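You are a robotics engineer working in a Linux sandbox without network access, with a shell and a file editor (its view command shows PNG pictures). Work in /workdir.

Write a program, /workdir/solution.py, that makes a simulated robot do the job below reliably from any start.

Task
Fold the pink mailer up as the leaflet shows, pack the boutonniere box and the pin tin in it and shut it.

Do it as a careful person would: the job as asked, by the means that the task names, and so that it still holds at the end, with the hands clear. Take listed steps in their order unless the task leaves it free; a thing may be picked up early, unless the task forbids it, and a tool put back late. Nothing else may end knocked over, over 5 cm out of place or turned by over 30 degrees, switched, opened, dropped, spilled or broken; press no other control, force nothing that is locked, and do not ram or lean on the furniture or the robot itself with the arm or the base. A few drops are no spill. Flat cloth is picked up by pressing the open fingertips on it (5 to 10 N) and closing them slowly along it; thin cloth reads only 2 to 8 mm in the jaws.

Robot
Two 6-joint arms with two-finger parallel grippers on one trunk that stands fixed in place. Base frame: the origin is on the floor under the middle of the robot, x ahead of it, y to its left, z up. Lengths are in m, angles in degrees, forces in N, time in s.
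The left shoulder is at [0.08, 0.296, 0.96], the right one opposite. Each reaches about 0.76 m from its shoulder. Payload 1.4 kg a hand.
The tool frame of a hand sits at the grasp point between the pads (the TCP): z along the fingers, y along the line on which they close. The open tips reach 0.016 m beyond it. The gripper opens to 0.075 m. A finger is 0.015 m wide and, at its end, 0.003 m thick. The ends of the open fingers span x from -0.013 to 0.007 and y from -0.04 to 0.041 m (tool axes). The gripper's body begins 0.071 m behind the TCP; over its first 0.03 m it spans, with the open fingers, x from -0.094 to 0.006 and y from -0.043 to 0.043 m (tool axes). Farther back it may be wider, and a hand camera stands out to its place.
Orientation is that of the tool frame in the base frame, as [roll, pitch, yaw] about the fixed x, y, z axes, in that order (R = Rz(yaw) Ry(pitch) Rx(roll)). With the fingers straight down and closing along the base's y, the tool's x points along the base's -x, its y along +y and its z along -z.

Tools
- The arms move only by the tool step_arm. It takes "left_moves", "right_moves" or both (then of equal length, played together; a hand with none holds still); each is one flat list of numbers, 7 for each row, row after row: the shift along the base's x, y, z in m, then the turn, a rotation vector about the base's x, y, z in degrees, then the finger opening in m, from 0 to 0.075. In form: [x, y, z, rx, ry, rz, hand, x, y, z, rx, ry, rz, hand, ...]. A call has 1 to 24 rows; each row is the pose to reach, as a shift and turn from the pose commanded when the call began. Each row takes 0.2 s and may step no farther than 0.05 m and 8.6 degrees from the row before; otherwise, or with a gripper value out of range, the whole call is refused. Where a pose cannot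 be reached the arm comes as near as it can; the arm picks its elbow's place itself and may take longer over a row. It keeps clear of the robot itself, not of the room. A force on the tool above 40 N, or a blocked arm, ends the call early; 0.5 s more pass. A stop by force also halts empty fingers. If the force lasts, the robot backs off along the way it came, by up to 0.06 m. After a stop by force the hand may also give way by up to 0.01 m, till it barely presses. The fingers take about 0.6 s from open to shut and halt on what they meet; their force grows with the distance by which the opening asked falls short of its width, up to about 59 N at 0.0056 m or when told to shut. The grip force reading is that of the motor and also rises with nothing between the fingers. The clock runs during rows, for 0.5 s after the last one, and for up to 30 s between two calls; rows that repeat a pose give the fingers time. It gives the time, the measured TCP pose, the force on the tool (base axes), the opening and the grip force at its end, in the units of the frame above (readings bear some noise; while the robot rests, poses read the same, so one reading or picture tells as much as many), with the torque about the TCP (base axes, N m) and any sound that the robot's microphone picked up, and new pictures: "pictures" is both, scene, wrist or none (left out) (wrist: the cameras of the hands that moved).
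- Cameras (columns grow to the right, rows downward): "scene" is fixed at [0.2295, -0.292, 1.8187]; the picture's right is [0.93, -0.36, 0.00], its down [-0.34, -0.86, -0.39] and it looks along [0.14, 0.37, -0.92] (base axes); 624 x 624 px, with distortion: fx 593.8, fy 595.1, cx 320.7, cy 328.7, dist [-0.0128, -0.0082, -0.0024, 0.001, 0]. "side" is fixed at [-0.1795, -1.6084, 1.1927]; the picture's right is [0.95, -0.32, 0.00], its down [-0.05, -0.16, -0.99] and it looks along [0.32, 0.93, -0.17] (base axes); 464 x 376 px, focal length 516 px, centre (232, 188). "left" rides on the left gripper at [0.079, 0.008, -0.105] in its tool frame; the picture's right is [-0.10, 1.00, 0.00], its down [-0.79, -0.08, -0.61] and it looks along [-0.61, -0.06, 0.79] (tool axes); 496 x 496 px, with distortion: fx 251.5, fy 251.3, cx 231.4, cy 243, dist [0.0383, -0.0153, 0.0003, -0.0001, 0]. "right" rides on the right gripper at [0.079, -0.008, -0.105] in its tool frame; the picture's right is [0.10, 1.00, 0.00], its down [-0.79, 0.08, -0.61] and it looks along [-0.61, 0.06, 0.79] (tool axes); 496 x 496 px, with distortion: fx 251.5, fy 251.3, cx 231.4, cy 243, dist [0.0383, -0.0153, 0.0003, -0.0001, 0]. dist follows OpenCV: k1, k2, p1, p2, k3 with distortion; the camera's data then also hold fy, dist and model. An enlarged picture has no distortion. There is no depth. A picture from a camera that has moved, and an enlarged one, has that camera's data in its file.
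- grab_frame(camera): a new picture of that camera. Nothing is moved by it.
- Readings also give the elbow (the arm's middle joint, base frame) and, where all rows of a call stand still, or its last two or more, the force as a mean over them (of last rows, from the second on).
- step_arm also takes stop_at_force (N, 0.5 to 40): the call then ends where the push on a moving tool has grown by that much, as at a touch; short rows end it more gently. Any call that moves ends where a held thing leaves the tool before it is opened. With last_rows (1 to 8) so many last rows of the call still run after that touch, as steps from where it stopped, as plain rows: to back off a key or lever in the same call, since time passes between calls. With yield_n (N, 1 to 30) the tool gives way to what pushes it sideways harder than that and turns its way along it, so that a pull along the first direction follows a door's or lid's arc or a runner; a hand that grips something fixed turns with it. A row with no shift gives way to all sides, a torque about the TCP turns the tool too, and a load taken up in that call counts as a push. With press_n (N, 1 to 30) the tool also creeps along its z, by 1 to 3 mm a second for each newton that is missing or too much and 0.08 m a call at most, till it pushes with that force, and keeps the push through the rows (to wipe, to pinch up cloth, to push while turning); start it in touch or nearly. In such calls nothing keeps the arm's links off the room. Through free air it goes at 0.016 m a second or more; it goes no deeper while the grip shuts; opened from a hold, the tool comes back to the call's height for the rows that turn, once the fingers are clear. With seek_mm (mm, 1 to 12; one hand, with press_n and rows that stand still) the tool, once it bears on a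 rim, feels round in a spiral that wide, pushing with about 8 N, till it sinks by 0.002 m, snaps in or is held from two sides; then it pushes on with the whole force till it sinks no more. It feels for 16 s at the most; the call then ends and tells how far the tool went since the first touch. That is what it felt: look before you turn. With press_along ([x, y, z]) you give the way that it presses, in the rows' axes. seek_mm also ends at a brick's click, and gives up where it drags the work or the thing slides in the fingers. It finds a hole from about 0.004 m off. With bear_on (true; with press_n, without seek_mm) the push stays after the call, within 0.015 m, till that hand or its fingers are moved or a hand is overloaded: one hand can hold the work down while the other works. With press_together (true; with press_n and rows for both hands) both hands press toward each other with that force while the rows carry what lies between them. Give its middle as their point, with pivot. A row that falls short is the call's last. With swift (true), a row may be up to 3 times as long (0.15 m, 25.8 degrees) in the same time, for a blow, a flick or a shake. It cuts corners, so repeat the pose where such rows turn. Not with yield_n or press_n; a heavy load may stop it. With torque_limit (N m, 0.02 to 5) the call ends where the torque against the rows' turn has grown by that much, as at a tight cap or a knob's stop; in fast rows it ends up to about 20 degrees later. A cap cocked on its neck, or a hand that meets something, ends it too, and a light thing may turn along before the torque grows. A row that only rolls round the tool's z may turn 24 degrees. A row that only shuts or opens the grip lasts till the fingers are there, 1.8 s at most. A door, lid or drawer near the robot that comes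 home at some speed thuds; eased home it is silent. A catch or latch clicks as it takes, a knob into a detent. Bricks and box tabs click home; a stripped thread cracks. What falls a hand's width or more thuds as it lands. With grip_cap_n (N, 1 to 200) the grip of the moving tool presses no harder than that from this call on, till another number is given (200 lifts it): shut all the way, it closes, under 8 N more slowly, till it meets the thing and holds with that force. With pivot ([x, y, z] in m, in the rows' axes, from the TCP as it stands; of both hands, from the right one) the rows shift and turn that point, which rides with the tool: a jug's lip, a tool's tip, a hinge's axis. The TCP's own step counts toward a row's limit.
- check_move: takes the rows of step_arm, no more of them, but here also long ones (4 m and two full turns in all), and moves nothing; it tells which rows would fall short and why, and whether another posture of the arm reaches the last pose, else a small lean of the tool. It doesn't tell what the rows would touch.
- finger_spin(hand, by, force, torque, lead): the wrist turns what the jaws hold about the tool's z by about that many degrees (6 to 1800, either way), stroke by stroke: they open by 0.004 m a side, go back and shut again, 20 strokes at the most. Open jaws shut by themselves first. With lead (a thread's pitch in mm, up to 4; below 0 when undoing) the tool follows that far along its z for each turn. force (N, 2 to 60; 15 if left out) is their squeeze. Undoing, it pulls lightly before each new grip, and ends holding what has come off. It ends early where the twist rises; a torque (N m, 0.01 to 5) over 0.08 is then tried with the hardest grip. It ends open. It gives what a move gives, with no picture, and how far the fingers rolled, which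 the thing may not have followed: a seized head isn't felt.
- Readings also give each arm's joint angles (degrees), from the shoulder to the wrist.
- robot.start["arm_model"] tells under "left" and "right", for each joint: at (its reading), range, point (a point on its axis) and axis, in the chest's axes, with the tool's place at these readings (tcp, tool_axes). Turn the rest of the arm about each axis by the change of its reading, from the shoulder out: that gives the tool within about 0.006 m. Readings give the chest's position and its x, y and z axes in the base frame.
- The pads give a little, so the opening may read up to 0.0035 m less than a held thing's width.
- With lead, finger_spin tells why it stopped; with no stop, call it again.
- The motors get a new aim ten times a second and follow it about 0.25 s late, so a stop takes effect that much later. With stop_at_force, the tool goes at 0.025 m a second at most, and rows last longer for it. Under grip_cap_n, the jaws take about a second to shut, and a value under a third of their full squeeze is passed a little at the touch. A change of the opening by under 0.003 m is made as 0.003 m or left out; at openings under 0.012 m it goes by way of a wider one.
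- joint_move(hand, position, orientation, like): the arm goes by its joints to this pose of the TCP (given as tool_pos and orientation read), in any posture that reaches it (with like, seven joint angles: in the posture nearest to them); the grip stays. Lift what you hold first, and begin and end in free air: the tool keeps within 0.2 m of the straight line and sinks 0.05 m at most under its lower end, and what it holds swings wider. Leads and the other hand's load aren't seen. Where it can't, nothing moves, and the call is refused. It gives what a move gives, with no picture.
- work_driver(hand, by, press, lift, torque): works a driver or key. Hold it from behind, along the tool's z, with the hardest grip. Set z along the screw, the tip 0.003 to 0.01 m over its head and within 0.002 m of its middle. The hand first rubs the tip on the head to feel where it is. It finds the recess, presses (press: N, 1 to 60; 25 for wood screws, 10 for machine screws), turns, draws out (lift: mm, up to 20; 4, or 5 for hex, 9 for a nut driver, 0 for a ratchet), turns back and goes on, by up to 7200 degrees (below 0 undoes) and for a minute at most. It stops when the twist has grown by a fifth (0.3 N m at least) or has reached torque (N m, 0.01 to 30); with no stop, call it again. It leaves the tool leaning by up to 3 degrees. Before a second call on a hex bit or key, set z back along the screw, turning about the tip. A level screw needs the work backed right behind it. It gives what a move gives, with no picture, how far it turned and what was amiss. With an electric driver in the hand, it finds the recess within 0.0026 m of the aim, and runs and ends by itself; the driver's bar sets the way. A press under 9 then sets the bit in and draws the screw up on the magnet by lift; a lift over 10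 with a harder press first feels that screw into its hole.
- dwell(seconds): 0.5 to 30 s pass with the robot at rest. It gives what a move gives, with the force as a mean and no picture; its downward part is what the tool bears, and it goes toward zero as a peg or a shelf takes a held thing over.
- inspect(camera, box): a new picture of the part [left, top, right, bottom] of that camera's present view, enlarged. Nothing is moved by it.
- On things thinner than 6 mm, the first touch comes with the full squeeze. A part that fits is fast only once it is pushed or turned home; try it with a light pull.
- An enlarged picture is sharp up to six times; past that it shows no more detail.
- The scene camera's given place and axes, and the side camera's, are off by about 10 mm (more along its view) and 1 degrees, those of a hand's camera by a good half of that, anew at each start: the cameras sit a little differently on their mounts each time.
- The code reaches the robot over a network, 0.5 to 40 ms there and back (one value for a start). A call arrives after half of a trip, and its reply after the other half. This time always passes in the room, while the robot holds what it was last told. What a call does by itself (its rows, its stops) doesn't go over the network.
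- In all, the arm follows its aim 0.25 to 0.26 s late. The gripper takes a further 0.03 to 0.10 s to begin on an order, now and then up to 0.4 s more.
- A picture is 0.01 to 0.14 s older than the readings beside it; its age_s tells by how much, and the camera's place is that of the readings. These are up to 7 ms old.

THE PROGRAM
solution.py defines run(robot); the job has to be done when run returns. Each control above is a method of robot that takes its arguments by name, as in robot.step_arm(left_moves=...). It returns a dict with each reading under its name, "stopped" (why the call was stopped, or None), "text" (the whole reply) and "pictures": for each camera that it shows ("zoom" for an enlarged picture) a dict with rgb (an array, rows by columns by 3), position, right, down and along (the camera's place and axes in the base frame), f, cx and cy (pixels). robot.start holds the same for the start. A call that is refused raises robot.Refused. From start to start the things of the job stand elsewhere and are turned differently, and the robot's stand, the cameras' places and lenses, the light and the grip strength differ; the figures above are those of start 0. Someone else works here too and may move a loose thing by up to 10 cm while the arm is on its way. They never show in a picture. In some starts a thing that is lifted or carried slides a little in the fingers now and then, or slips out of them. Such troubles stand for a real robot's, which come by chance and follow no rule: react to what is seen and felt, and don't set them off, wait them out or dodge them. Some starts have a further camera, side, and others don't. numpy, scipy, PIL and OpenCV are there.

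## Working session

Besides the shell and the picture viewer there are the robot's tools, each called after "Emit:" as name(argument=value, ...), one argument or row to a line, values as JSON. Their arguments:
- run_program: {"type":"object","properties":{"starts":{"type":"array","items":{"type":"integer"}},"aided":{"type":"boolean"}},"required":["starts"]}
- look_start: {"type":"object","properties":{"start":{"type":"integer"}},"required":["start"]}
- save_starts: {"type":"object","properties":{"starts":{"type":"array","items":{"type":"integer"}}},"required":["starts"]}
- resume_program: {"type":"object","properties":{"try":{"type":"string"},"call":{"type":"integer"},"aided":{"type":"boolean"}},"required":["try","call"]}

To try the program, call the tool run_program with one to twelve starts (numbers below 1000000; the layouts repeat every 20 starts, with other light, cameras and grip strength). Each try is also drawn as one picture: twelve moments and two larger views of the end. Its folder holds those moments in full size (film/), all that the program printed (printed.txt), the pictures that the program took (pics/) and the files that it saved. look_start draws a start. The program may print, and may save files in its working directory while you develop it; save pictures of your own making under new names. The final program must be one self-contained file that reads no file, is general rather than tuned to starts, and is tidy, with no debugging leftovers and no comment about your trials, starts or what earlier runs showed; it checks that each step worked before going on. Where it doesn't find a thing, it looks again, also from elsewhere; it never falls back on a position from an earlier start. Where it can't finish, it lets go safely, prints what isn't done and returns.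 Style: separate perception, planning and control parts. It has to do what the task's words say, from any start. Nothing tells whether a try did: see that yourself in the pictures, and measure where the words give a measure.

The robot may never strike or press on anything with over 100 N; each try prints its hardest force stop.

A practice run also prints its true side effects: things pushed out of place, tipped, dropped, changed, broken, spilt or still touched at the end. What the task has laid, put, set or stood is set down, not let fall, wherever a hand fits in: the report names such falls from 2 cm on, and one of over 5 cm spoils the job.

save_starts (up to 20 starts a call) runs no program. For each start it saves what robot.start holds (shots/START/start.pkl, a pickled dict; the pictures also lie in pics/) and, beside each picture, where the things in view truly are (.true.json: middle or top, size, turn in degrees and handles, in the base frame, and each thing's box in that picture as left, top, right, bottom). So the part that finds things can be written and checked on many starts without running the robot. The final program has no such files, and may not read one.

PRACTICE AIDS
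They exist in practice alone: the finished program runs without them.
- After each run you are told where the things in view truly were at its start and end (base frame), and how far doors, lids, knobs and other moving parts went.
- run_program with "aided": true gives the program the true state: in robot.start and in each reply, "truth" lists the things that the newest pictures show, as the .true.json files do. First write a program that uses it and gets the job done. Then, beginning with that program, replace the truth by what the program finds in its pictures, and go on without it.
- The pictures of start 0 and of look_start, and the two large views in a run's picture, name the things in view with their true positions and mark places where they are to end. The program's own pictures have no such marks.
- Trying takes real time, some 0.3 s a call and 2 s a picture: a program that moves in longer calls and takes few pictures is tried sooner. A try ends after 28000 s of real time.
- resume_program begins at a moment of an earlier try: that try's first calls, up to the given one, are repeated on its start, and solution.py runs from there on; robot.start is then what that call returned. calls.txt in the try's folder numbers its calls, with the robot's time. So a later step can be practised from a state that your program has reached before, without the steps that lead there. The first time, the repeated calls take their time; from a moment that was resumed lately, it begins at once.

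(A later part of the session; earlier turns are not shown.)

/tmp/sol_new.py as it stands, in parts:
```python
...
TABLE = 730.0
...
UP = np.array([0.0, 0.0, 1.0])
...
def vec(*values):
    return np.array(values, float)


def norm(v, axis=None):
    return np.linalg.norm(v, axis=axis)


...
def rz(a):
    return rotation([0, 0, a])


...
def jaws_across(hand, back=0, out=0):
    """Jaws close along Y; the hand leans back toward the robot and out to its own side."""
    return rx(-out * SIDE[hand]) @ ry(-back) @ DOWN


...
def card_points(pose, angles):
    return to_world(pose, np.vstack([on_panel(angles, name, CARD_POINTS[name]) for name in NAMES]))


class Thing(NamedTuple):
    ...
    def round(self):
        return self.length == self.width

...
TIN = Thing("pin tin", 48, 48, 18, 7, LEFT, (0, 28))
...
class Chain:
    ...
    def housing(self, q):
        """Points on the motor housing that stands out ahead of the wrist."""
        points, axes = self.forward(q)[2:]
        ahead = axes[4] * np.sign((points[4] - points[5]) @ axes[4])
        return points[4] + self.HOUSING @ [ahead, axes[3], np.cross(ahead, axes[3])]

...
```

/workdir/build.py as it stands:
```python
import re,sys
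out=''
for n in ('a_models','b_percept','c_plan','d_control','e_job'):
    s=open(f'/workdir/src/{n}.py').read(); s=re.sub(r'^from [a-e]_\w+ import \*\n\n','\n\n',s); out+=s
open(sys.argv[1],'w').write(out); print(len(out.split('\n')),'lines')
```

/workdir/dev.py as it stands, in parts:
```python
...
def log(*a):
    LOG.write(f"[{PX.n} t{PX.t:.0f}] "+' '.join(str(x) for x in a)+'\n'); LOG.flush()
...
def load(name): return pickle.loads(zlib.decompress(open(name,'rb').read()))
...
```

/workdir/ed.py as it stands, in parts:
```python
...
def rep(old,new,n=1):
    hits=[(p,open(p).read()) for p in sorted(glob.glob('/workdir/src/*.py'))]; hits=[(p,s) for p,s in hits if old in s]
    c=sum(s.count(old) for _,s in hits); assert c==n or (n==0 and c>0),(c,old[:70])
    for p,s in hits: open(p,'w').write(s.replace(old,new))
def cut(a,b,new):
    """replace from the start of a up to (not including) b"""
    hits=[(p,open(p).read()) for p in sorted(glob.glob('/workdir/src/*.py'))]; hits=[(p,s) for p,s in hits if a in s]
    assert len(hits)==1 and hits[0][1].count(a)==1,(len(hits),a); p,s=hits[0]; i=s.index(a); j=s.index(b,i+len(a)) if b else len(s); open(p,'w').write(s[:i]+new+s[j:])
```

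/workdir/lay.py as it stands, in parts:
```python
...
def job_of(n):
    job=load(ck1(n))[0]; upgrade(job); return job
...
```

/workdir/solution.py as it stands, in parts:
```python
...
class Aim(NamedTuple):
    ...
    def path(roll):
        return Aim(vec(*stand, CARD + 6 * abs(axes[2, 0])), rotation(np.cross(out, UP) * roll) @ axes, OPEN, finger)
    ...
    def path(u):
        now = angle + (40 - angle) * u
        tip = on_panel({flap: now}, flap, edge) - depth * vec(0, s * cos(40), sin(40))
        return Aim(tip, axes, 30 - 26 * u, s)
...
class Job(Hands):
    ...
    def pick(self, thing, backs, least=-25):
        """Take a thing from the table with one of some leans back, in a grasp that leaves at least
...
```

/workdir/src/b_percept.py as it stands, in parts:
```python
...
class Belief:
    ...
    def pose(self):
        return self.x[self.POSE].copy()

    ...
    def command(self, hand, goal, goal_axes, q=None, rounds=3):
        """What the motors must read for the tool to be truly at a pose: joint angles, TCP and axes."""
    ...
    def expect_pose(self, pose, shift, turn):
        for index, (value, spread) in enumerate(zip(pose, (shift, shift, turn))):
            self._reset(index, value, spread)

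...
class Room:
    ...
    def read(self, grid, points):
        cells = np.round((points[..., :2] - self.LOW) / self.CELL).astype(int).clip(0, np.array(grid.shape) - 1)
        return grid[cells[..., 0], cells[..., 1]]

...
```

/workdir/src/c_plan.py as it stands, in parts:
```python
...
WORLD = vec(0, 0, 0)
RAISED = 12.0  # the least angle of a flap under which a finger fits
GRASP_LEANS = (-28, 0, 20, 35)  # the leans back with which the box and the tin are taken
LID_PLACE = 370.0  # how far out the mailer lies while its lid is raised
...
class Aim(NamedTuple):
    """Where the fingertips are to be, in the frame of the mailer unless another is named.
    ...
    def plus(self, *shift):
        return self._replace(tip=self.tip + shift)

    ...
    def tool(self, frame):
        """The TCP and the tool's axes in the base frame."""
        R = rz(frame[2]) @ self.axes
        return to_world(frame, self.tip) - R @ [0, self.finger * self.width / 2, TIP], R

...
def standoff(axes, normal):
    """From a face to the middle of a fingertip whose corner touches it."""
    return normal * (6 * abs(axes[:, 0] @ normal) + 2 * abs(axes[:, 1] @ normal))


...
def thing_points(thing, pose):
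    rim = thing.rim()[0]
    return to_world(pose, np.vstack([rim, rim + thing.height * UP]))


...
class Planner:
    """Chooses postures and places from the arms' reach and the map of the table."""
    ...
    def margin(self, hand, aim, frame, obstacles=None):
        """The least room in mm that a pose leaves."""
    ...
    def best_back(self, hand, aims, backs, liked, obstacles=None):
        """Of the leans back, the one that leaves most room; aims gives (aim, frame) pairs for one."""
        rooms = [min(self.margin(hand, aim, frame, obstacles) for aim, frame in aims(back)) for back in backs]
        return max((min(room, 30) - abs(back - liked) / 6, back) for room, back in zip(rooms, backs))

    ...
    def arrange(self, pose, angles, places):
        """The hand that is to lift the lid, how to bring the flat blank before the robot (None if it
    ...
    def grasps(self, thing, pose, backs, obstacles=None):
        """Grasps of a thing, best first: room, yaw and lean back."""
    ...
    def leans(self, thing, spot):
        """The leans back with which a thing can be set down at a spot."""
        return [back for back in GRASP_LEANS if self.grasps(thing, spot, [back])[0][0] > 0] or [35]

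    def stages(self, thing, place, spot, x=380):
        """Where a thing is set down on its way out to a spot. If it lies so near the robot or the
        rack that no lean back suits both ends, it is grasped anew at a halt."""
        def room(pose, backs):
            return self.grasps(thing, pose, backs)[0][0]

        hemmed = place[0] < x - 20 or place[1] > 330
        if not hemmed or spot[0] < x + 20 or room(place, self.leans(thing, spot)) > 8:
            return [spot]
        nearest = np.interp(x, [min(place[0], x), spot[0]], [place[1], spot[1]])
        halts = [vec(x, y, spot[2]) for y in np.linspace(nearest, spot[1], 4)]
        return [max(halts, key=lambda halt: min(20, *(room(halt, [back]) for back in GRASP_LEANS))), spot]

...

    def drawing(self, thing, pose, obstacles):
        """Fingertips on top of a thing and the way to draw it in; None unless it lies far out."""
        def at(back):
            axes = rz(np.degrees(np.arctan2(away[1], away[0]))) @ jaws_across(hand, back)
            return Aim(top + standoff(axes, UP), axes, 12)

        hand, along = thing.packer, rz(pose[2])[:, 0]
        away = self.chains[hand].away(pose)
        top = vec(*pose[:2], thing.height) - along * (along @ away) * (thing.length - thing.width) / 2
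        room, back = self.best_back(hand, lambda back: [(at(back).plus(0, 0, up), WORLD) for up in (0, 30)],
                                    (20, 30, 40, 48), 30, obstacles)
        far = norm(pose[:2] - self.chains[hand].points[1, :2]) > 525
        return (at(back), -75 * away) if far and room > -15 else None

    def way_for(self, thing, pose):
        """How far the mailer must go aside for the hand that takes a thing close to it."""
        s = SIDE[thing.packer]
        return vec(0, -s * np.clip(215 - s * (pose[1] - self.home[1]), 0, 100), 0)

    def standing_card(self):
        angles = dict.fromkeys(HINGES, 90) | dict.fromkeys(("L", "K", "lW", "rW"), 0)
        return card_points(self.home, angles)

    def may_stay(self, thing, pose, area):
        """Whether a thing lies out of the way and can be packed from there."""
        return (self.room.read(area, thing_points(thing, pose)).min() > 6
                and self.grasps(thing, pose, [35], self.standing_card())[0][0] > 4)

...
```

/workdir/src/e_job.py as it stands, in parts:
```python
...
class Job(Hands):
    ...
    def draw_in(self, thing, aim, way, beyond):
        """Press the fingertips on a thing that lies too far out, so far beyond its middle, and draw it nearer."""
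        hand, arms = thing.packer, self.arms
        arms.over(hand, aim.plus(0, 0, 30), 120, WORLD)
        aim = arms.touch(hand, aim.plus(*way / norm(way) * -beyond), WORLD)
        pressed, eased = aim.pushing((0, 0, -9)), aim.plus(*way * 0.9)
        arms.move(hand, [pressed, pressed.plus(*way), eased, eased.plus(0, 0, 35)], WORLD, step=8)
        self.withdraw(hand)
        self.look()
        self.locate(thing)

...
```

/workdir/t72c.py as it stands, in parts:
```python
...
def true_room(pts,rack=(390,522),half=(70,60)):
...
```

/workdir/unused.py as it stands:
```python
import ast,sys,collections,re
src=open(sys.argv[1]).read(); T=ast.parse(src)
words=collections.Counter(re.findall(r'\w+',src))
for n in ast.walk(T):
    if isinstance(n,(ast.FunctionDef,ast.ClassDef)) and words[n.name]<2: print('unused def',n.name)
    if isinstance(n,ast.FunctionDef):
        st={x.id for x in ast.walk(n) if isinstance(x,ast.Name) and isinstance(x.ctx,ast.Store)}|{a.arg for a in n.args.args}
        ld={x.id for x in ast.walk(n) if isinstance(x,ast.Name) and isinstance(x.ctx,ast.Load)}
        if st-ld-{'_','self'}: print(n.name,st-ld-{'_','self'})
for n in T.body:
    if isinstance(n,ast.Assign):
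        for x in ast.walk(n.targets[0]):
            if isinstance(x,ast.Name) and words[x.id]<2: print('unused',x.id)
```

```bash
cd /workdir && sed -n 62,70p src/c_plan.py; python3 - <<'EOF'
from ed import *
rep('GRASP_LEANS = (-28,','GRASP_LEANS = (-25,')
rep('room(place, self.leans(thing, spot)) > 8:','room(place, self.leans(thing, spot)) >= 0:')
cut('''    def drawing(self, thing, pose, obstacles):''','''    def way_for(''','''    def by_rack(self, thing, pose):
        """Whether a thing lies so hard by the rack that no grasp of it leaves room."""
        return (pose[0] > 360 and pose[1] > 330 and self.room.read(self.room.distance, pose) < 60
                and self.grasps(thing, pose, GRASP_LEANS)[0][0] < 12)

    def drawing(self, thing, pose, obstacles):
        """Fingertips on top of a thing and the way to draw it; None unless it lies far out, or by
        the rack with bare table beside it. The hand leans the way that it draws."""
        def at(back):
            axes = rz(heading) @ jaws_across(hand, back, out)
            return Aim(top + standoff(axes, UP), axes, width)

        hand, along, card = thing.packer, rz(pose[2])[:, 0], card_points(self.belief.pose, self.belief.angles)
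        if norm(pose[:2] - self.chains[hand].points[1, :2]) > 525:
            away = self.chains[hand].away(pose)
            heading, out, width = np.degrees(np.arctan2(away[1], away[0])), 0, 12
        elif self.by_rack(thing, pose) and norm(card[:, :2] - pose[:2] + [0, 75], 1).min() > thing.length:
            away, heading, out, width = vec(0, 1, 0), 0, -25, 0
        else:
            return None
        top = vec(*pose[:2], thing.height) - along * (along @ away) * (thing.length - thing.width) / 2
        room, back = self.best_back(hand, lambda back: [(at(back).plus(0, 0, up), WORLD) for up in (0, 30)],
                                    (20, 30, 40, 48), 30, obstacles)
        return (at(back), -75 * away) if room > -15 else None

''')
rep('''        return (self.room.read(area, thing_points(thing, pose)).min() > 6
                and self.grasps(thing, pose, [35], self.standing_card())[0][0] > 4)''','''        return (self.room.read(area, thing_points(thing, pose)).min() > 6
                and (self.grasps(thing, pose, [35], self.standing_card())[0][0] > 4 or self.by_rack(thing, pose)))''')
rep('''        """Press the fingertips on a thing that lies too far out, so far beyond its middle, and draw it nearer."""''','''        """Press the fingertips on a thing that is hard to grasp, so far beyond its middle, and draw it along."""''')
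EOF
cat > t72i.py <<'EOF'
import sys; sys.argv=sys.argv[:1]
from dev import *
from mock2 import lay
exec(open('t72c.py').read().split("def true_room")[1].split("pl=vec")[0].join(["def true_room",""]))
for run in ('087_start72','089_start72','089_start32','089_start12'):
    job,*_=load(f'runs/{run}/ck1.z'); P=job.planner; pl=job.places[TIN]
    print(run,pl,P.by_rack(TIN,pl),[k.name for k in P.arrange(job.belief.pose,job.belief.angles,job.places)[2]],P.drawing(TIN,pl,None))
    job.belief.expect_pose(vec(370,-10,0),1,1); a,w=P.drawing(TIN,pl,None)
    q,p,R=job.belief.command('left',*a.tool(WORLD),rounds=1)
    print(a.tip,q,P.margin('left',a,WORLD),P.margin('left',a.plus(*w),WORLD),true_room(np.vstack([a.hand(WORLD),P.chains['left'].housing(q)])),np.sort(a.hand(WORLD)[:,2]-TABLE)[:40:4],np.round(P.grasps(TIN,pl+w,[35],P.standing_card())[:3]))
for n in range(20):
    job=lay.job_of(n); P=Planner(job.belief,job.planner.room); pl=job.places[TIN]; print(n,pl,round(float(P.room.read(P.room.distance,pl))),P.by_rack(TIN,pl),end=' | ')
EOF
python3 t72i.py
```

```text
def standoff(axes, normal):
    """From a face to the middle of a fingertip whose corner touches it."""
    return normal * (6 * abs(axes[:, 0] @ normal) + 2 * abs(axes[:, 1] @ normal))


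def near_finger(axes):
    """Which finger is nearer to the robot when the jaws close along X."""
    return -int(np.sign(axes[0, 1]))
087_start72 [465. 402.   0.] True ['boutonniere box'] None
[465.  402.   20.7] [ -3.5  37.5 112.4   6.9 112.1 -12.5] 24.0 96.0 (np.float64(57.320120675211115), np.float64(50.94729305799747)) [18.  24.2 33.3 39.1 45.6 51.8 55.8 59.8 63.9 67.9] [[34.  0. 35.]
 [32. 60. 35.]
 [32. 20. 35.]]
089_start72 [453.5 407.5   0. ] True ['boutonniere box'] None
[453.5 407.5  21.6] [ -5.3  31.7 127.9 -13.7 108.6 -17.8] 20.0 92.0 (np.float64(51.41952964070464), np.float64(48.3928713176779)) [18.  25.1 33.5 39.8 45.1 50.5 56.  58.1 62.8 64.3] [[34.  0. 35.]
 [32. 60. 35.]
 [32. 80. 35.]]
089_start32 [457.5 409.    0. ] True ['boutonniere box'] None
[457.5 409.   21.6] [ -5.5  32.3 126.8 -13.2 108.5 -18. ] 32.0 99.46696220466461 (np.float64(49.91952964070464), np.float64(45.54362792079815)) [18.  25.1 33.5 39.8 45.1 50.5 56.  58.1 62.8 64.3] [[ 34.   0.  35.]
 [ 34.  20.  35.]
 [ 34. -20.  35.]]
089_start12 [456. 408.   0.] True ['boutonniere box'] None
[456.  408.   20.7] [ -4.5  36.2 115.    5.2 111.7 -13.5] 32.0 108.0 (np.float64(51.320120675211115), np.float64(46.07345214093573)) [18.  24.2 33.3 39.1 45.6 51.8 55.8 59.8 63.9 67.9] [[ 34.   0.  35.]
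 [ 34.  20.  35.]
 [ 34. -20.  35.]]
0 [281.5 381.5   0. ] 68 False | 1 [505.  418.5   0. ] 95 False | 2 [446.5 321.    0. ] 110 False | 3 [483.  356.5   0. ] 95 False | 4 [573.  260.5   0. ] 56 False | 5 [290.5 400.    0. ] 56 False | 6 [468. 457.   0.] 58 False | 7 [533.5 378.5   0. ] 149 False | 8 [496.5 311.    0. ] 112 False | 9 [280.5 373.5   0. ] 76 False | 10 [505.5 297.5   0. ] 112 False | 11 [537.  268.5   0. ] 178 False | 12 [456.5 408.    0. ] 36 True | 13 [584.5 399.5   0. ] 40 False | 14 [628.  398.5   0. ] 157 False | 15 [416. 287.   0.] 141 False | 16 [464.5 324.5   0. ] 118 False | 17 [466.5 314.    0. ] 128 False | 18 [252.  355.5   0. ] 86 False | 19 [376.5 326.    0. ] 162 False | 
```

```bash
cd /workdir && cat > dv_tin.py <<'EOF'
import sys
sys.path.insert(0,'/workdir')
import dev
from dev import *
def run(robot):
    st0=Job.steps
    def steps(s):
        def take():
            aim,back=s.pick(TIN,[35],-6); dev.log('picked',aim.tip,back)
        return st0(s)[:2]+[('take',take)]
    Job.steps=steps
    dev.run(robot)
EOF
cp dv_tin.py solution.py
```

```text
(no output)
```

Emit:
run_program(
  starts=[72,12],
  aided=true,
)

```text
start 72: the program ran to its end; ended at 188 s after 125 calls; force stops 0; side effects: lapel pins is still touched; picture: runs/091_start72/film.png
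truly, at the start (base frame, m): pink mailer middle [0.422, 0.149, 0.731], turned -115.0 degrees; boutonniere box middle [0.515, -0.144, 0.742], turned 11.0 degrees; pink mailer inside top [0.426, 0.147, 0.733], turned -115.0 degrees; pin tin middle [0.456, 0.414, 0.739], turned 99.0 degrees; short cream rose middle [0.346, 0.483, 0.808], turned -90.0 degrees; pink mailer front wall middle [0.342, 0.186, 0.731], turned to 0.0 degrees (shut 90.0, open 0.0); pink mailer left front ear middle [0.389, 0.286, 0.731], turned to -0.0 degrees (shut 90.0, open 0.0); short cream rose middle [0.436, 0.483, 0.808], turned -90.0 degrees; pink mailer right front ear middle [0.296, 0.086, 0.731], turned to -0.0 degrees (shut 90.0, open 0.0); pink mailer left outer wall middle [0.473, 0.259, 0.731], turned to -0.0 degrees (shut 90.0, open 0.0); pink mailer left wall top middle [0.488, 0.292, 0.731], turned to 0.0 degrees (shut 90.0, open 0.0); short red rose middle [0.346, 0.559, 0.808], turned -90.0 degrees; pink mailer left inner wall middle [0.503, 0.323, 0.731], turned to 0.0 degrees (shut 90.0, open 0.0); pink mailer right outer wall middle [0.371, 0.039, 0.731], turned to -0.0 degrees (shut 90.0, open 0.0); short red rose middle [0.436, 0.559, 0.808], turned -90.0 degrees; pink mailer back wall middle [0.503, 0.112, 0.731], turned to -0.0 degrees (shut 90.0, open 0.0)
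truly, at the end (base frame, m): pink mailer middle [0.372, -0.01, 0.732], turned -89.0 degrees; boutonniere box middle [0.665, -0.244, 0.742], turned 0.0 degrees; pink mailer inside top [0.376, -0.01, 0.733], turned -89.0 degrees; pin tin middle [0.453, 0.35, 0.755], turned 100.0 degrees; short cream rose middle [0.436, 0.483, 0.808], turned -90.0 degrees; pink mailer left inner wall middle [0.369, 0.182, 0.732], turned to 0.0 degrees (shut 90.0, open 0.0); pink mailer right inner wall middle [0.374, -0.202, 0.732], turned to 0.0 degrees (shut 90.0, open 0.0); rose rack middle [0.39, 0.522, 0.755], turned -90.0 degrees; short cream rose middle [0.346, 0.483, 0.808], turned -90.0 degrees; pink mailer right wall top middle [0.374, -0.167, 0.732], turned to 0.0 degrees (shut 90.0, open 0.0); pink mailer left wall top middle [0.369, 0.147, 0.732], turned to 0.0 degrees (shut 90.0, open 0.0); pink mailer right outer wall middle [0.373, -0.131, 0.732], turned to 0.0 degrees (shut 90.0, open 0.0); short red rose middle [0.436, 0.559, 0.808], turned -90.0 degrees; pink mailer right back ear middle [0.461, -0.119, 0.732], turned to 0.3 degrees (shut 90.0, open 0.0); pink mailer left back ear middle [0.457, 0.101, 0.732], turned to 0.3 degrees (shut 90.0, open 0.0); pink mailer right front ear middle [0.286, -0.122, 0.732], turned to 0.0 degrees (shut 90.0, open 0.0)
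truly, parts that move: pink mailer front wall turns from 90 (shut) to 0 (open) degrees: 0 at the start, 0 to 0 on the way, 0 at the end; pink mailer left front ear turns from 90 (shut) to 0 (open) degrees: -0 at the start, -0 to 0.2 on the way, 0.2 at the end; pink mailer right front ear turns from 90 (shut) to 0 (open) degrees: -0 at the start, -0 to -0 on the way, 0 at the end; pink mailer left outer wall turns from 90 (shut) to 0 (open) degrees: -0 at the start, -0 to 0.1 on the way, 0.1 at the end; pink mailer left wall top turns from 90 (shut) to 0 (open) degrees: 0 at the start, 0 to 0 on the way, 0 at the end; pink mailer left inner wall turns from 90 (shut) to 0 (open) degrees: 0 at the start, 0 to 0 on the way, 0 at the end; pink mailer right outer wall turns from 90 (shut) to 0 (open) degrees: -0 at the start, -0 to 0.1 on the way, 0 at the end; pink mailer back wall turns from 90 (shut) to 0 (open) degrees: -0 at the start, -0.1 to -0 on the way, 0 at the end
ok [367.5 -12.5   0.4] d[-4.5 -2.4 -0.2] rW=27(38?!)

start 12: the program ran to its end; ended at 178 s after 119 calls; force stops 0; side effects: lapel pins is still touched; picture: runs/091_start12/film.png
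truly, at the start (base frame, m): pink mailer middle [0.422, 0.149, 0.731], turned -115.0 degrees; boutonniere box middle [0.515, -0.144, 0.742], turned 11.0 degrees; pink mailer inside top [0.426, 0.147, 0.733], turned -115.0 degrees; pin tin middle [0.456, 0.414, 0.739], turned 99.0 degrees; short red rose middle [0.346, 0.559, 0.808], turned -90.0 degrees; short cream rose middle [0.346, 0.483, 0.808], turned -90.0 degrees; short red rose middle [0.436, 0.559, 0.808], turned -90.0 degrees; short cream rose middle [0.436, 0.483, 0.808], turned -90.0 degrees; rose rack middle [0.39, 0.522, 0.755], turned -90.0 degrees; tube cap middle [0.39, 0.683, 0.736], turned -90.0 degrees; tube cap middle [0.39, 0.743, 0.736], turned -90.0 degrees; pink mailer left front ear middle [0.389, 0.286, 0.731], turned to -0.0 degrees (shut 90.0, open 0.0); hat box middle [0.57, 0.773, 0.779], turned -90.0 degrees; pink mailer left inner wall middle [0.503, 0.323, 0.731], turned to 0.0 degrees (shut 90.0, open 0.0); pink mailer right inner wall middle [0.341, -0.025, 0.731], turned to 0.0 degrees (shut 90.0, open 0.0); pink mailer left wall top middle [0.488, 0.292, 0.731], turned to 0.0 degrees (shut 90.0, open 0.0)
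truly, at the end (base frame, m): pink mailer middle [0.376, -0.004, 0.732], turned -90.0 degrees; boutonniere box middle [0.569, -0.232, 0.742], turned 0.0 degrees; pink mailer inside top [0.38, -0.004, 0.733], turned -90.0 degrees; pin tin middle [0.455, 0.35, 0.755], turned 100.0 degrees; short cream rose middle [0.436, 0.483, 0.808], turned -90.0 degrees; pink mailer left inner wall middle [0.376, 0.188, 0.732], turned to 0.0 degrees (shut 90.0, open 0.0); pink mailer right inner wall middle [0.375, -0.193, 0.746], turned to 24.3 degrees (shut 90.0, open 0.0); rose rack middle [0.39, 0.522, 0.755], turned -90.0 degrees; short cream rose middle [0.346, 0.483, 0.808], turned -90.0 degrees; pink mailer right wall top middle [0.375, -0.161, 0.732], turned to 0.8 degrees (shut 90.0, open 0.0); pink mailer left wall top middle [0.376, 0.153, 0.732], turned to 0.0 degrees (shut 90.0, open 0.0); pink mailer right outer wall middle [0.375, -0.125, 0.732], turned to 0.2 degrees (shut 90.0, open 0.0); short red rose middle [0.436, 0.559, 0.808], turned -90.0 degrees; pink mailer right back ear middle [0.463, -0.114, 0.732], turned to 0.0 degrees (shut 90.0, open 0.0); pink mailer left outer wall middle [0.376, 0.117, 0.732], turned to 0.0 degrees (shut 90.0, open 0.0); pink mailer left back ear middle [0.464, 0.106, 0.732], turned to 0.0 degrees (shut 90.0, open 0.0)
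truly, parts that move: pink mailer left front ear turns from 90 (shut) to 0 (open) degrees: -0 at the start, -0 to -0 on the way, 0 at the end; pink mailer left inner wall turns from 90 (shut) to 0 (open) degrees: 0 at the start, 0 to 0 on the way, 0 at the end; pink mailer right inner wall turns from 90 (shut) to 0 (open) degrees: 0 at the start, 0 to 48.6 on the way, 24.3 at the end; pink mailer left wall top turns from 90 (shut) to 0 (open) degrees: 0 at the start, 0 to 0 on the way, 0 at the end; pink mailer front wall turns from 90 (shut) to 0 (open) degrees: 0 at the start, 0 to 0.2 on the way, 0.2 at the end; pink mailer left outer wall turns from 90 (shut) to 0 (open) degrees: -0 at the start, -0 to 0.1 on the way, 0 at the end; pink mailer right front ear turns from 90 (shut) to 0 (open) degrees: -0 at the start, -0 to 0.2 on the way, 0.2 at the end; pink mailer right outer wall turns from 90 (shut) to 0 (open) degrees: -0 at the start, -0.1 to 1.8 on the way, 0.2 at the end
ok [370.9  -5.5  -0.6] d[-5.  -1.4 -0.3] rI=26
```

```bash
cd /workdir; python3 build.py solution.py; for s in 72 12; do echo; cut -c1-200 runs/091_start$s/log.txt | head -60; done
```

```text
2672 lines

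[0 t0] ===== 0 find the mailer
[3 t4] look survey s [86] [409.8 143.8 -25.1] d[-12.2  -5.2  -0.1]  cpu0.0
[11 t22] find survey bou None [ 509.  -143.5   10.5] true [ 515. -144.   11.   12.]
[11 t22] find survey pin None [453. 410.   0.] true [456. 414.  99.   9.]
[14 t22] look survey slr [86, 100, 99] [418.8 147.  -25.3] d[-3.4 -2.1 -0.4]  cpu0.2
[14 t22] ===== 1 slide the mailer before the robot
[18 t36] find position>park>pick bou right [ 510.  -144.5   10.5] true [ 515. -144.   11.   12.]
[23 t43] jaws position>park>pick r 30 15 -> 45.1 
[31 t52] jaws position>park>set_down r 54 200 -> 54.1 
[36 t62] look prise>act>approach l [97] [419.  146.8 -25.1] d[-3.  -2.5 -0.2]  cpu0.1
[47 t71] touch position>prise>act l [187.  -63.5   6. ] tip [186.8 -64.2   6.7] F [-1.6, 1.4, 5.5]
[56 t84] look position>prise sl [86, 99] [419.3 147.8 -24.5] d[-3.2 -2.3 -0.5] rW=15 cpu0.3
[59 t87] look prise>act>approach l [97] [419.7 147.4 -24.4] d[-2.8 -2.7 -0.3] rW=15 cpu0.1
[64 t91] touch position>prise>act l [187.  -63.5   6. ] tip [186.  -63.4   6.7] F [-1.1, 1.1, 4.7]
[73 t104] look position>prise sl [86, 100] [419.4 145.9 -24.9] d[-3.1 -2.3 -0.4] rW=29 cpu0.3
[77 t113] look drag>scoop>approach r [96] [419.3 146.1 -24.8] d[-3.  -2.1 -0.3] rW=30 cpu0.0
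[84 t123] jaws position>drag>scoop r 0 25 -> 2.6 
[86 t126] look position>drag s [83] [369.1  -4.1   0.5] d[-3.7 -2.  -0.4] rW=39 cpu0.3
[88 t128] look position>drag s [83] [367.8 -10.9   0.5] d[-3.4 -0.9 -0.6] rW=38 cpu0.2
[90 t131] jaws position>drag r 8 200 -> 9.0 
[95 t137] look position>drag slr [82, 100, 97] [367.5 -12.5   0.4] d[-4.1 -2.5 -0.4] rW=27(38?!) cpu0.5
[96 t137] find position>seek bou None [ 658.5 -246.5    0. ] true [ 665. -244.    0.   12.]
[97 t137] find position>seek pin None None true [456. 414.  99.   9.]
[97 t137] ===== 2 take
[104 t150] touch pick>draw_in l [453.  410.   20.7] tip [ 88.3 423.4  20.6] F [-0.7, -0.7, 5.9]
[107 t159] look pick>draw_in s [82] [367.5 -12.5   0.4] d[-4.1 -2.5 -0.4] rW=27(38?!) cpu0.1
[108 t159] find draw_in>locate>seek pin None None true [455. 350. 100.   9.]
[110 t164] find draw_in>locate>seek pin None [453.  344.5   0. ] true [455. 350. 100.   9.]
[117 t178] find pick pin left [452.5 347.5   0. ] true [455. 350. 100.   9.]
[124 t187] jaws pick l 32 15 -> 46.9 
[125 t188] picked [452.5 347.5   7. ] 35
[125 t188] END

[0 t0] ===== 0 find the mailer
[3 t3] look survey s [87] [421.9 143.1 -25.3] d[-0.1 -5.9 -0.3]  cpu0.0
[11 t21] find survey bou None [ 510. -146.   10.] true [ 515. -144.   11.   12.]
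[11 t21] find survey pin None [455. 409.   0.] true [456. 414.  99.   9.]
[14 t21] look survey slr [91, 100, 95] [419.5 145.8 -25.3] d[-2.7 -3.3 -0.4]  cpu0.2
[14 t21] ===== 1 slide the mailer before the robot
[18 t32] find position>park>pick bou right [ 510.  -146.5   11. ] true [ 515. -144.   11.   12.]
[25 t41] jaws position>park>pick r 30 15 -> 45.1 
[32 t49] jaws position>park>set_down r 54 200 -> 54.1 
[37 t59] look prise>act>approach l [92] [417.8 146.  -25.3] d[-4.3 -3.2 -0.4]  cpu0.1
[47 t67] touch position>prise>act l [   0.  -153.5    4. ] tip [  -0.8 -153.4    5.4] F [-1.1, 1.5, 6.6]
[56 t80] look position>prise sl [84, 85] [419.6 148.9 -25.5] d[-3.9 -2.7 -0.4] rI=12 cpu0.2
[59 t83] look prise>act>approach l [88] [420.2 149.2 -25.4] d[-3.2 -2.4 -0.3] rI=12 cpu0.0
[65 t88] touch position>prise>act l [   0.  -153.5    4. ] tip [   0.8 -153.7    5.1] F [-1.1, 1.0, 6.7]
[74 t101] look position>prise sl [85, 92] [419.8 148.9 -25.8] d[-3.9 -2.8 -0.3] rI=25 cpu0.3
[78 t110] look drag>scoop>approach r [80] [420.  149.5 -25.8] d[-3.6 -2.2 -0.4] rI=25 cpu0.1
[84 t118] jaws position>drag>scoop r 0 25 -> 2.4 
[86 t123] look position>drag s [85] [371.   -6.3  -0.5] d[-4.7 -1.6 -0.3] rT=0(4) rI=38(34) cpu0.2
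[87 t125] jaws position>drag r 8 200 -> 8.9 
[92 t132] look position>drag slr [86, 100, 98] [370.9  -5.7  -0.6] d[-4.7 -1.7 -0.4] rI=26(24) cpu0.5
[93 t132] find position>seek bou None [ 562.5 -233.    -1. ] true [ 569. -232.    0.   12.]
[94 t132] find position>seek pin None None true [456. 414.  99.   9.]
[94 t132] ===== 2 take
[101 t144] touch pick>draw_in l [455.  409.   20.7] tip [ 78.8 416.3  21.1] F [-3.2, -1.1, 6.7]
[104 t153] look pick>draw_in s [85] [371.   -5.6  -0.6] d[-4.6 -1.6 -0.4] rI=26 cpu0.1
[105 t153] find draw_in>locate>seek pin None None true [455. 349. 100.   9.]
[107 t158] find draw_in>locate>seek pin None [452.5 346.    0. ] true [455. 349. 100.   9.]
[113 t170] find pick pin left [453.5 346.5   0. ] true [455. 349. 100.   9.]
[118 t177] jaws pick l 32 15 -> 46.4 
[119 t178] picked [453.5 346.5   7. ] 35
[119 t178] END
```

```bash
cd /workdir && python3 build.py solution.py && python3 unused.py solution.py; awk 'length>120' solution.py | wc -l; (OMP_NUM_THREADS=1 timeout 100 python3 mock2.py "[2,12]" "[1]" > /tmp/mk1.txt 2>&1 & OMP_NUM_THREADS=1 timeout 100 python3 mock2.py "[1,18]" "[2]" > /tmp/mk2.txt 2>&1; wait); tail -n 6 /tmp/mk1.txt /tmp/mk2.txt | cut -c1-300; cp solution.py sol_092.py; rm -rf src_092; cp -r src src_092
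```

```text
2672 lines
0
==> /tmp/mk1.txt <==
     2 lift lIK:-122 lroom:-12 
     2 lift>withdraw lIK:-117 
     2 swing_lid>approach lIK:-125 lroom:-28 
     2 swing_lid lIK:-126 lroom:-36 
     2 swing_lid>withdraw lIK:-113 lroom:-12 
     2 holding>withdraw hands:10

==> /tmp/mk2.txt <==
#2 [309 45 -27] [ 588 -194 -17] [452 401 0] r park bou[660, -223, 0] drag rW cpu7
```

```bash
cd /workdir && cat /tmp/mk1.txt | cut -c1-200; tail -25 mock2.py; (OMP_NUM_THREADS=1 timeout 100 python3 mock2.py "range(1,20)" "[]" > /tmp/mk3.txt 2>&1; head -c 300 /tmp/mk3.txt)
```

```text
#1 [410 93 -28] [ 629 -201 -14] [579 397 0] l  cpu9 
     2 act>approach hands:15 
     2 prise>withdraw hands:0 
     2 holding>approach hands:13 
     2 scoop>approach lIK:-120 lroom:-20 
     2 lift>scoop lIK:-120 lroom:-32 
     2 lift lIK:-122 lroom:-12 
     2 lift>withdraw lIK:-117 
     2 swing_lid>approach lIK:-125 lroom:-28 
     2 swing_lid lIK:-126 lroom:-36 
     2 swing_lid>withdraw lIK:-113 lroom:-12 
     2 holding>withdraw hands:10
            q=vec(rng.uniform(240,650),p[1]+rng.uniform(a,b),0 if t.round else rng.uniform(-90,90)); P=thing_points(t,q)
            if q[1]<470 and R.read(sup,P).min()>12 and norm(P[:,None,:2]-card[None,:,:2],2).min()>10 and norm(q[:2]-job.belief.chains[t.packer].points[1,:2])<585 and not inside_card(p,q): break
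        job.places[t]=q
    return job
def inside_card(p,q): return any(cv2.pointPolygonTest(cv2.convexHull(to_world(p,corner_points(k))[:,:2].astype(np.float32)),tuple(map(float,q[:2])),False)>0 for k in NAMES)
def stand(job):
    for k in HINGES: job.belief.expect(k,{'T':80,'I':99,'W':0}.get(k[-1],0 if k in 'LK' else 90),.5)
    job.belief.expect_pose(job.planner.home,1,1)
def one(seed,stages):
    job=make(seed); M=mock.M=Mock(job); M.looks=0; M.ev=[]; job.arms.robot=job.eyes.robot=M; t=time.time()
    head=f"#{seed} {job.belief.pose.round()} "+' '.join(str(v.round()) for v in job.places.values()); bad=[]
    for i,(name,step) in enumerate(job.steps()):
        if i not in stages: continue
        if i==9 and 8 not in stages: stand(job)
        M.worst={}; M.stage=i
        try: job.do(step)
        except Unfinished as e: bad.append(f'UNFINISHED {i} {e}'); break
        except Exception as e: bad.append(f'CRASH {i} {traceback.format_exc()[-300:]}'); break
        for k,v in M.worst.items():
            v={a:b for a,b in v.items() if b[0]<({'IK':-8,'jt':-99,'blockcard':-4,'ands':20,'card':0,'board':0,'room':-4,'blockroom':-4}.get(a[1:],2))}
            if v: bad.append(f"{i} {k.split('>',1)[-1]} "+' '.join(f'{a}:{b[0]}' for a,b in v.items()))
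    print(re.sub(r'\.| +(?= )','',head),job.first[0],' '.join(M.ev),f'cpu{time.time()-t:.0f}',*['\n     '+b for b in bad],flush=True)
if __name__=='__main__':
    stages=eval(A[0])
    for s in eval(A[1]): one(s,stages)
```

```bash
cd /workdir && (OMP_NUM_THREADS=1 timeout 80 python3 mock2.py "[1,2,3,9,10]" "[1,3,5]" > /tmp/mk1.txt 2>&1 & OMP_NUM_THREADS=1 timeout 80 python3 mock2.py "[1,2,3,9,10]" "[2,4,6]" > /tmp/mk2.txt 2>&1; wait); cat /tmp/mk1.txt /tmp/mk2.txt | cut -c1-200; cmp solution.py sol_092.py
```

```text
#1 [410 93 -28] [ 629 -201 -14] [579 397 0] r park bou[648, -247, 0] drag rW cpu14
#3 [334 -55 23] [ 287 -336 3] [417 299 0] l park bou[564, -247, 0] park pin[552, 323, 0] drag rI cpu16
#5 [298 38 -9] [ 650 -199 -48] [608 465 0] r park bou[660, -222, 30] draw bou drag lI drag lI draw pin cpu15
#2 [309 45 -27] [ 588 -194 -17] [452 401 0] r park bou[660, -223, 0] drag rW drag lI cpu13
#4 [315 36 29] [ 313 -209 37] [627 412 0] l park bou[564, -235, 0] drag rI cpu15
#6 [411 194 26] [ 607 -142 -47] [585 409 0] l park bou[564, -235, 0] draw bou drag rI cpu15
```

Emit:
run_program(
  starts=[82,98,92,97,84,81,85,69,73,74,99,70],
)

```text
start 82: the program ran to its end; ended at 1585 s after 1145 calls; force stops 0; side effects: none; picture: runs/092_start82/film.png
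truly, at the start (base frame, m): pink mailer middle [0.298, 0.032, 0.731], turned -97.0 degrees; boutonniere box middle [0.458, -0.185, 0.742], turned -48.0 degrees; pink mailer inside top [0.302, 0.031, 0.733], turned -97.0 degrees; pin tin middle [0.448, 0.316, 0.739], turned 1.0 degrees; pink mailer right back ear middle [0.372, -0.088, 0.731], turned to 0.0 degrees (shut 90.0, open 0.0); pink mailer right wall top middle [0.279, -0.124, 0.731], turned to 0.0 degrees (shut 90.0, open 0.0); pink mailer right inner wall middle [0.275, -0.159, 0.731], turned to 0.0 degrees (shut 90.0, open 0.0); pink mailer right outer wall middle [0.283, -0.088, 0.731], turned to -0.0 degrees (shut 90.0, open 0.0); pink mailer right lid wing middle [0.461, -0.09, 0.731], turned to 0.0 degrees (shut 90.0, open 0.0); pink mailer left inner wall middle [0.322, 0.223, 0.731], turned to 0.0 degrees (shut 90.0, open 0.0); pink mailer left wall top middle [0.318, 0.188, 0.731], turned to 0.0 degrees (shut 90.0, open 0.0); pink mailer left outer wall middle [0.313, 0.152, 0.731], turned to -0.0 degrees (shut 90.0, open 0.0); pink mailer left back ear middle [0.399, 0.13, 0.731], turned to 0.0 degrees (shut 90.0, open 0.0); pink mailer back wall middle [0.387, 0.021, 0.731], turned to -0.0 degrees (shut 90.0, open 0.0); pink mailer left front ear middle [0.225, 0.152, 0.731], turned to -0.0 degrees (shut 90.0, open 0.0); pink mailer lid middle [0.473, 0.01, 0.731], turned to -0.0 degrees (shut 90.0, open 0.0)
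truly, at the end (base frame, m): pink mailer middle [0.4, -0.006, 0.731], turned -89.0 degrees; boutonniere box middle [0.404, -0.036, 0.745], turned -180.0 degrees; pink mailer inside top [0.404, -0.006, 0.733], turned -89.0 degrees; pin tin middle [0.4, 0.024, 0.742], turned 4.0 degrees; pink mailer right wall top middle [0.402, -0.091, 0.796], turned to 93.5 degrees (shut 90.0, open 0.0); pink mailer left wall top middle [0.398, 0.08, 0.797], turned to 81.1 degrees (shut 90.0, open 0.0); pink mailer right outer wall middle [0.402, -0.094, 0.764], turned to 89.6 degrees (shut 90.0, open 0.0); pink mailer right front ear middle [0.37, -0.091, 0.763], turned to 89.5 degrees (shut 90.0, open 0.0); pink mailer right lid wing middle [0.403, -0.082, 0.771], turned to 90.3 degrees (shut 90.0, open 0.0); pink mailer right inner wall middle [0.402, -0.087, 0.764], turned to 85.8 degrees (shut 90.0, open 0.0); pink mailer left outer wall middle [0.398, 0.083, 0.764], turned to 89.6 degrees (shut 90.0, open 0.0); pink mailer right back ear middle [0.433, -0.09, 0.762], turned to 89.5 degrees (shut 90.0, open 0.0); pink mailer left front ear middle [0.367, 0.079, 0.763], turned to 89.5 degrees (shut 90.0, open 0.0); pink mailer left lid wing middle [0.4, 0.071, 0.771], turned to 90.1 degrees (shut 90.0, open 0.0); pink mailer left inner wall middle [0.398, 0.076, 0.766], turned to 98.2 degrees (shut 90.0, open 0.0); pink mailer left back ear middle [0.429, 0.08, 0.762], turned to 89.5 degrees (shut 90.0, open 0.0)
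truly, parts that move: pink mailer right back ear turns from 90 (shut) to 0 (open) degrees: 0 at the start, -48.3 to 155.4 on the way, 89.5 at the end; pink mailer right wall top turns from 90 (shut) to 0 (open) degrees: 0 at the start, -1.8 to 99.1 on the way, 93.5 at the end; pink mailer right inner wall turns from 90 (shut) to 0 (open) degrees: 0 at the start, -0.1 to 110.3 on the way, 85.8 at the end; pink mailer right outer wall turns from 90 (shut) to 0 (open) degrees: -0 at the start, -0.1 to 90.5 on the way, 89.6 at the end; pink mailer right lid wing turns from 90 (shut) to 0 (open) degrees: 0 at the start, -33 to 153.8 on the way, 90.3 at the end; pink mailer left inner wall turns from 90 (shut) to 0 (open) degrees: 0 at the start, 0 to 110.4 on the way, 98.2 at the end; pink mailer left wall top turns from 90 (shut) to 0 (open) degrees: 0 at the start, -1.3 to 98.5 on the way, 81.1 at the end; pink mailer left outer wall turns from 90 (shut) to 0 (open) degrees: -0 at the start, -0.1 to 90.7 on the way, 89.6 at the end
The mailer is folded, packed and shut.

start 98: the program ran to its end; ended at 1456 s after 1044 calls; force stops 0; side effects: none; picture: runs/092_start98/film.png
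truly, at the start (base frame, m): pink mailer middle [0.278, 0.032, 0.731], turned -99.0 degrees; boutonniere box middle [0.492, -0.182, 0.742], turned -115.0 degrees; pink mailer inside top [0.282, 0.031, 0.733], turned -99.0 degrees; pin tin middle [0.246, 0.363, 0.739], turned 129.0 degrees; pink mailer left inner wall middle [0.31, 0.221, 0.731], turned to 0.0 degrees (shut 90.0, open 0.0); pink mailer left wall top middle [0.304, 0.187, 0.731], turned to 0.0 degrees (shut 90.0, open 0.0); pink mailer left outer wall middle [0.298, 0.151, 0.731], turned to -0.0 degrees (shut 90.0, open 0.0); short cream rose middle [0.286, 0.483, 0.808], turned -90.0 degrees; pink mailer left front ear middle [0.21, 0.155, 0.731], turned to -0.0 degrees (shut 90.0, open 0.0); pink mailer left back ear middle [0.383, 0.126, 0.731], turned to 0.0 degrees (shut 90.0, open 0.0); short cream rose middle [0.196, 0.483, 0.808], turned -90.0 degrees; pink mailer left lid wing middle [0.469, 0.103, 0.731], turned to 0.0 degrees (shut 90.0, open 0.0); pink mailer front wall middle [0.191, 0.046, 0.731], turned to 0.0 degrees (shut 90.0, open 0.0); short red rose middle [0.286, 0.559, 0.808], turned -90.0 degrees; pink mailer back wall middle [0.366, 0.017, 0.731], turned to -0.0 degrees (shut 90.0, open 0.0); short red rose middle [0.196, 0.559, 0.808], turned -90.0 degrees
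truly, at the end (base frame, m): pink mailer middle [0.405, -0.003, 0.731], turned -87.0 degrees; boutonniere box middle [0.412, -0.034, 0.745], turned -176.0 degrees; pink mailer inside top [0.409, -0.002, 0.733], turned -87.0 degrees; pin tin middle [0.402, 0.025, 0.742], turned 50.0 degrees; pink mailer right wall top middle [0.41, -0.088, 0.797], turned to 80.8 degrees (shut 90.0, open 0.0); pink mailer left wall top middle [0.401, 0.083, 0.797], turned to 80.8 degrees (shut 90.0, open 0.0); pink mailer right outer wall middle [0.41, -0.091, 0.764], turned to 89.6 degrees (shut 90.0, open 0.0); pink mailer right front ear middle [0.378, -0.089, 0.763], turned to 89.5 degrees (shut 90.0, open 0.0); pink mailer right inner wall middle [0.409, -0.084, 0.766], turned to 98.5 degrees (shut 90.0, open 0.0); pink mailer right lid wing middle [0.41, -0.079, 0.771], turned to 91.8 degrees (shut 90.0, open 0.0); pink mailer left outer wall middle [0.401, 0.086, 0.764], turned to 89.6 degrees (shut 90.0, open 0.0); pink mailer left front ear middle [0.37, 0.081, 0.763], turned to 89.5 degrees (shut 90.0, open 0.0); pink mailer left inner wall middle [0.401, 0.079, 0.766], turned to 98.5 degrees (shut 90.0, open 0.0); pink mailer left lid wing middle [0.403, 0.074, 0.771], turned to 91.7 degrees (shut 90.0, open 0.0); pink mailer right back ear middle [0.44, -0.086, 0.762], turned to 89.5 degrees (shut 90.0, open 0.0); pink mailer left back ear middle [0.432, 0.084, 0.762], turned to 89.5 degrees (shut 90.0, open 0.0)
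truly, parts that move: pink mailer left inner wall turns from 90 (shut) to 0 (open) degrees: 0 at the start, -0.1 to 110 on the way, 98.5 at the end; pink mailer left wall top turns from 90 (shut) to 0 (open) degrees: 0 at the start, -1.4 to 98.8 on the way, 80.8 at the end; pink mailer left outer wall turns from 90 (shut) to 0 (open) degrees: -0 at the start, -1.1 to 90.5 on the way, 89.6 at the end; pink mailer left front ear turns from 90 (shut) to 0 (open) degrees: -0 at the start, -27.9 to 154.6 on the way, 89.5 at the end; pink mailer left back ear turns from 90 (shut) to 0 (open) degrees: 0 at the start, -19.2 to 154.7 on the way, 89.5 at the end; pink mailer left lid wing turns from 90 (shut) to 0 (open) degrees: 0 at the start, -30.2 to 154.1 on the way, 91.7 at the end; pink mailer front wall turns from 90 (shut) to 0 (open) degrees: 0 at the start, 0 to 146.9 on the way, 89.3 at the end; pink mailer back wall turns from 90 (shut) to 0 (open) degrees: -0 at the start, -0.1 to 140.6 on the way, 91.1 at the end
The mailer is folded, packed and shut.

start 92: the program ran to its end; ended at 1450 s after 1014 calls; force stops 0; side effects: none; picture: runs/092_start92/film.png
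truly, at the start (base frame, m): pink mailer middle [0.422, 0.149, 0.731], turned -115.0 degrees; boutonniere box middle [0.515, -0.144, 0.742], turned 11.0 degrees; pink mailer inside top [0.426, 0.147, 0.733], turned -115.0 degrees; pin tin middle [0.456, 0.414, 0.739], turned 99.0 degrees; short cream rose middle [0.346, 0.483, 0.808], turned -90.0 degrees; short red rose middle [0.346, 0.559, 0.808], turned -90.0 degrees; short cream rose middle [0.436, 0.483, 0.808], turned -90.0 degrees; short red rose middle [0.436, 0.559, 0.808], turned -90.0 degrees; rose rack middle [0.39, 0.522, 0.755], turned -90.0 degrees; tube cap middle [0.39, 0.682, 0.736], turned -90.0 degrees; tube cap middle [0.39, 0.742, 0.736], turned -90.0 degrees; pink mailer left front ear middle [0.389, 0.286, 0.731], turned to -0.0 degrees (shut 90.0, open 0.0); pink mailer left inner wall middle [0.503, 0.323, 0.731], turned to 0.0 degrees (shut 90.0, open 0.0); pink mailer front wall middle [0.342, 0.186, 0.731], turned to 0.0 degrees (shut 90.0, open 0.0); pink mailer left wall top middle [0.488, 0.291, 0.731], turned to 0.0 degrees (shut 90.0, open 0.0); pink mailer left outer wall middle [0.473, 0.259, 0.731], turned to -0.0 degrees (shut 90.0, open 0.0)
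truly, at the end (base frame, m): pink mailer middle [0.398, -0.015, 0.732], turned -88.0 degrees; boutonniere box middle [0.402, -0.048, 0.745], turned 4.0 degrees; pink mailer inside top [0.402, -0.015, 0.733], turned -88.0 degrees; pin tin middle [0.4, 0.012, 0.742], turned 101.0 degrees; pink mailer right wall top middle [0.401, -0.1, 0.796], turned to 94.9 degrees (shut 90.0, open 0.0); pink mailer left wall top middle [0.396, 0.07, 0.797], turned to 81.0 degrees (shut 90.0, open 0.0); pink mailer right outer wall middle [0.401, -0.103, 0.764], turned to 89.6 degrees (shut 90.0, open 0.0); pink mailer right front ear middle [0.369, -0.101, 0.763], turned to 89.5 degrees (shut 90.0, open 0.0); pink mailer right lid wing middle [0.402, -0.092, 0.77], turned to 89.9 degrees (shut 90.0, open 0.0); pink mailer right inner wall middle [0.401, -0.097, 0.764], turned to 85.2 degrees (shut 90.0, open 0.0); pink mailer right back ear middle [0.432, -0.099, 0.762], turned to 89.5 degrees (shut 90.0, open 0.0); pink mailer left outer wall middle [0.396, 0.073, 0.764], turned to 89.6 degrees (shut 90.0, open 0.0); pink mailer left front ear middle [0.364, 0.069, 0.763], turned to 89.5 degrees (shut 90.0, open 0.0); pink mailer left inner wall middle [0.396, 0.066, 0.766], turned to 98.3 degrees (shut 90.0, open 0.0); pink mailer left lid wing middle [0.397, 0.061, 0.77], turned to 91.9 degrees (shut 90.0, open 0.0); pink mailer left back ear middle [0.427, 0.071, 0.762], turned to 89.5 degrees (shut 90.0, open 0.0)
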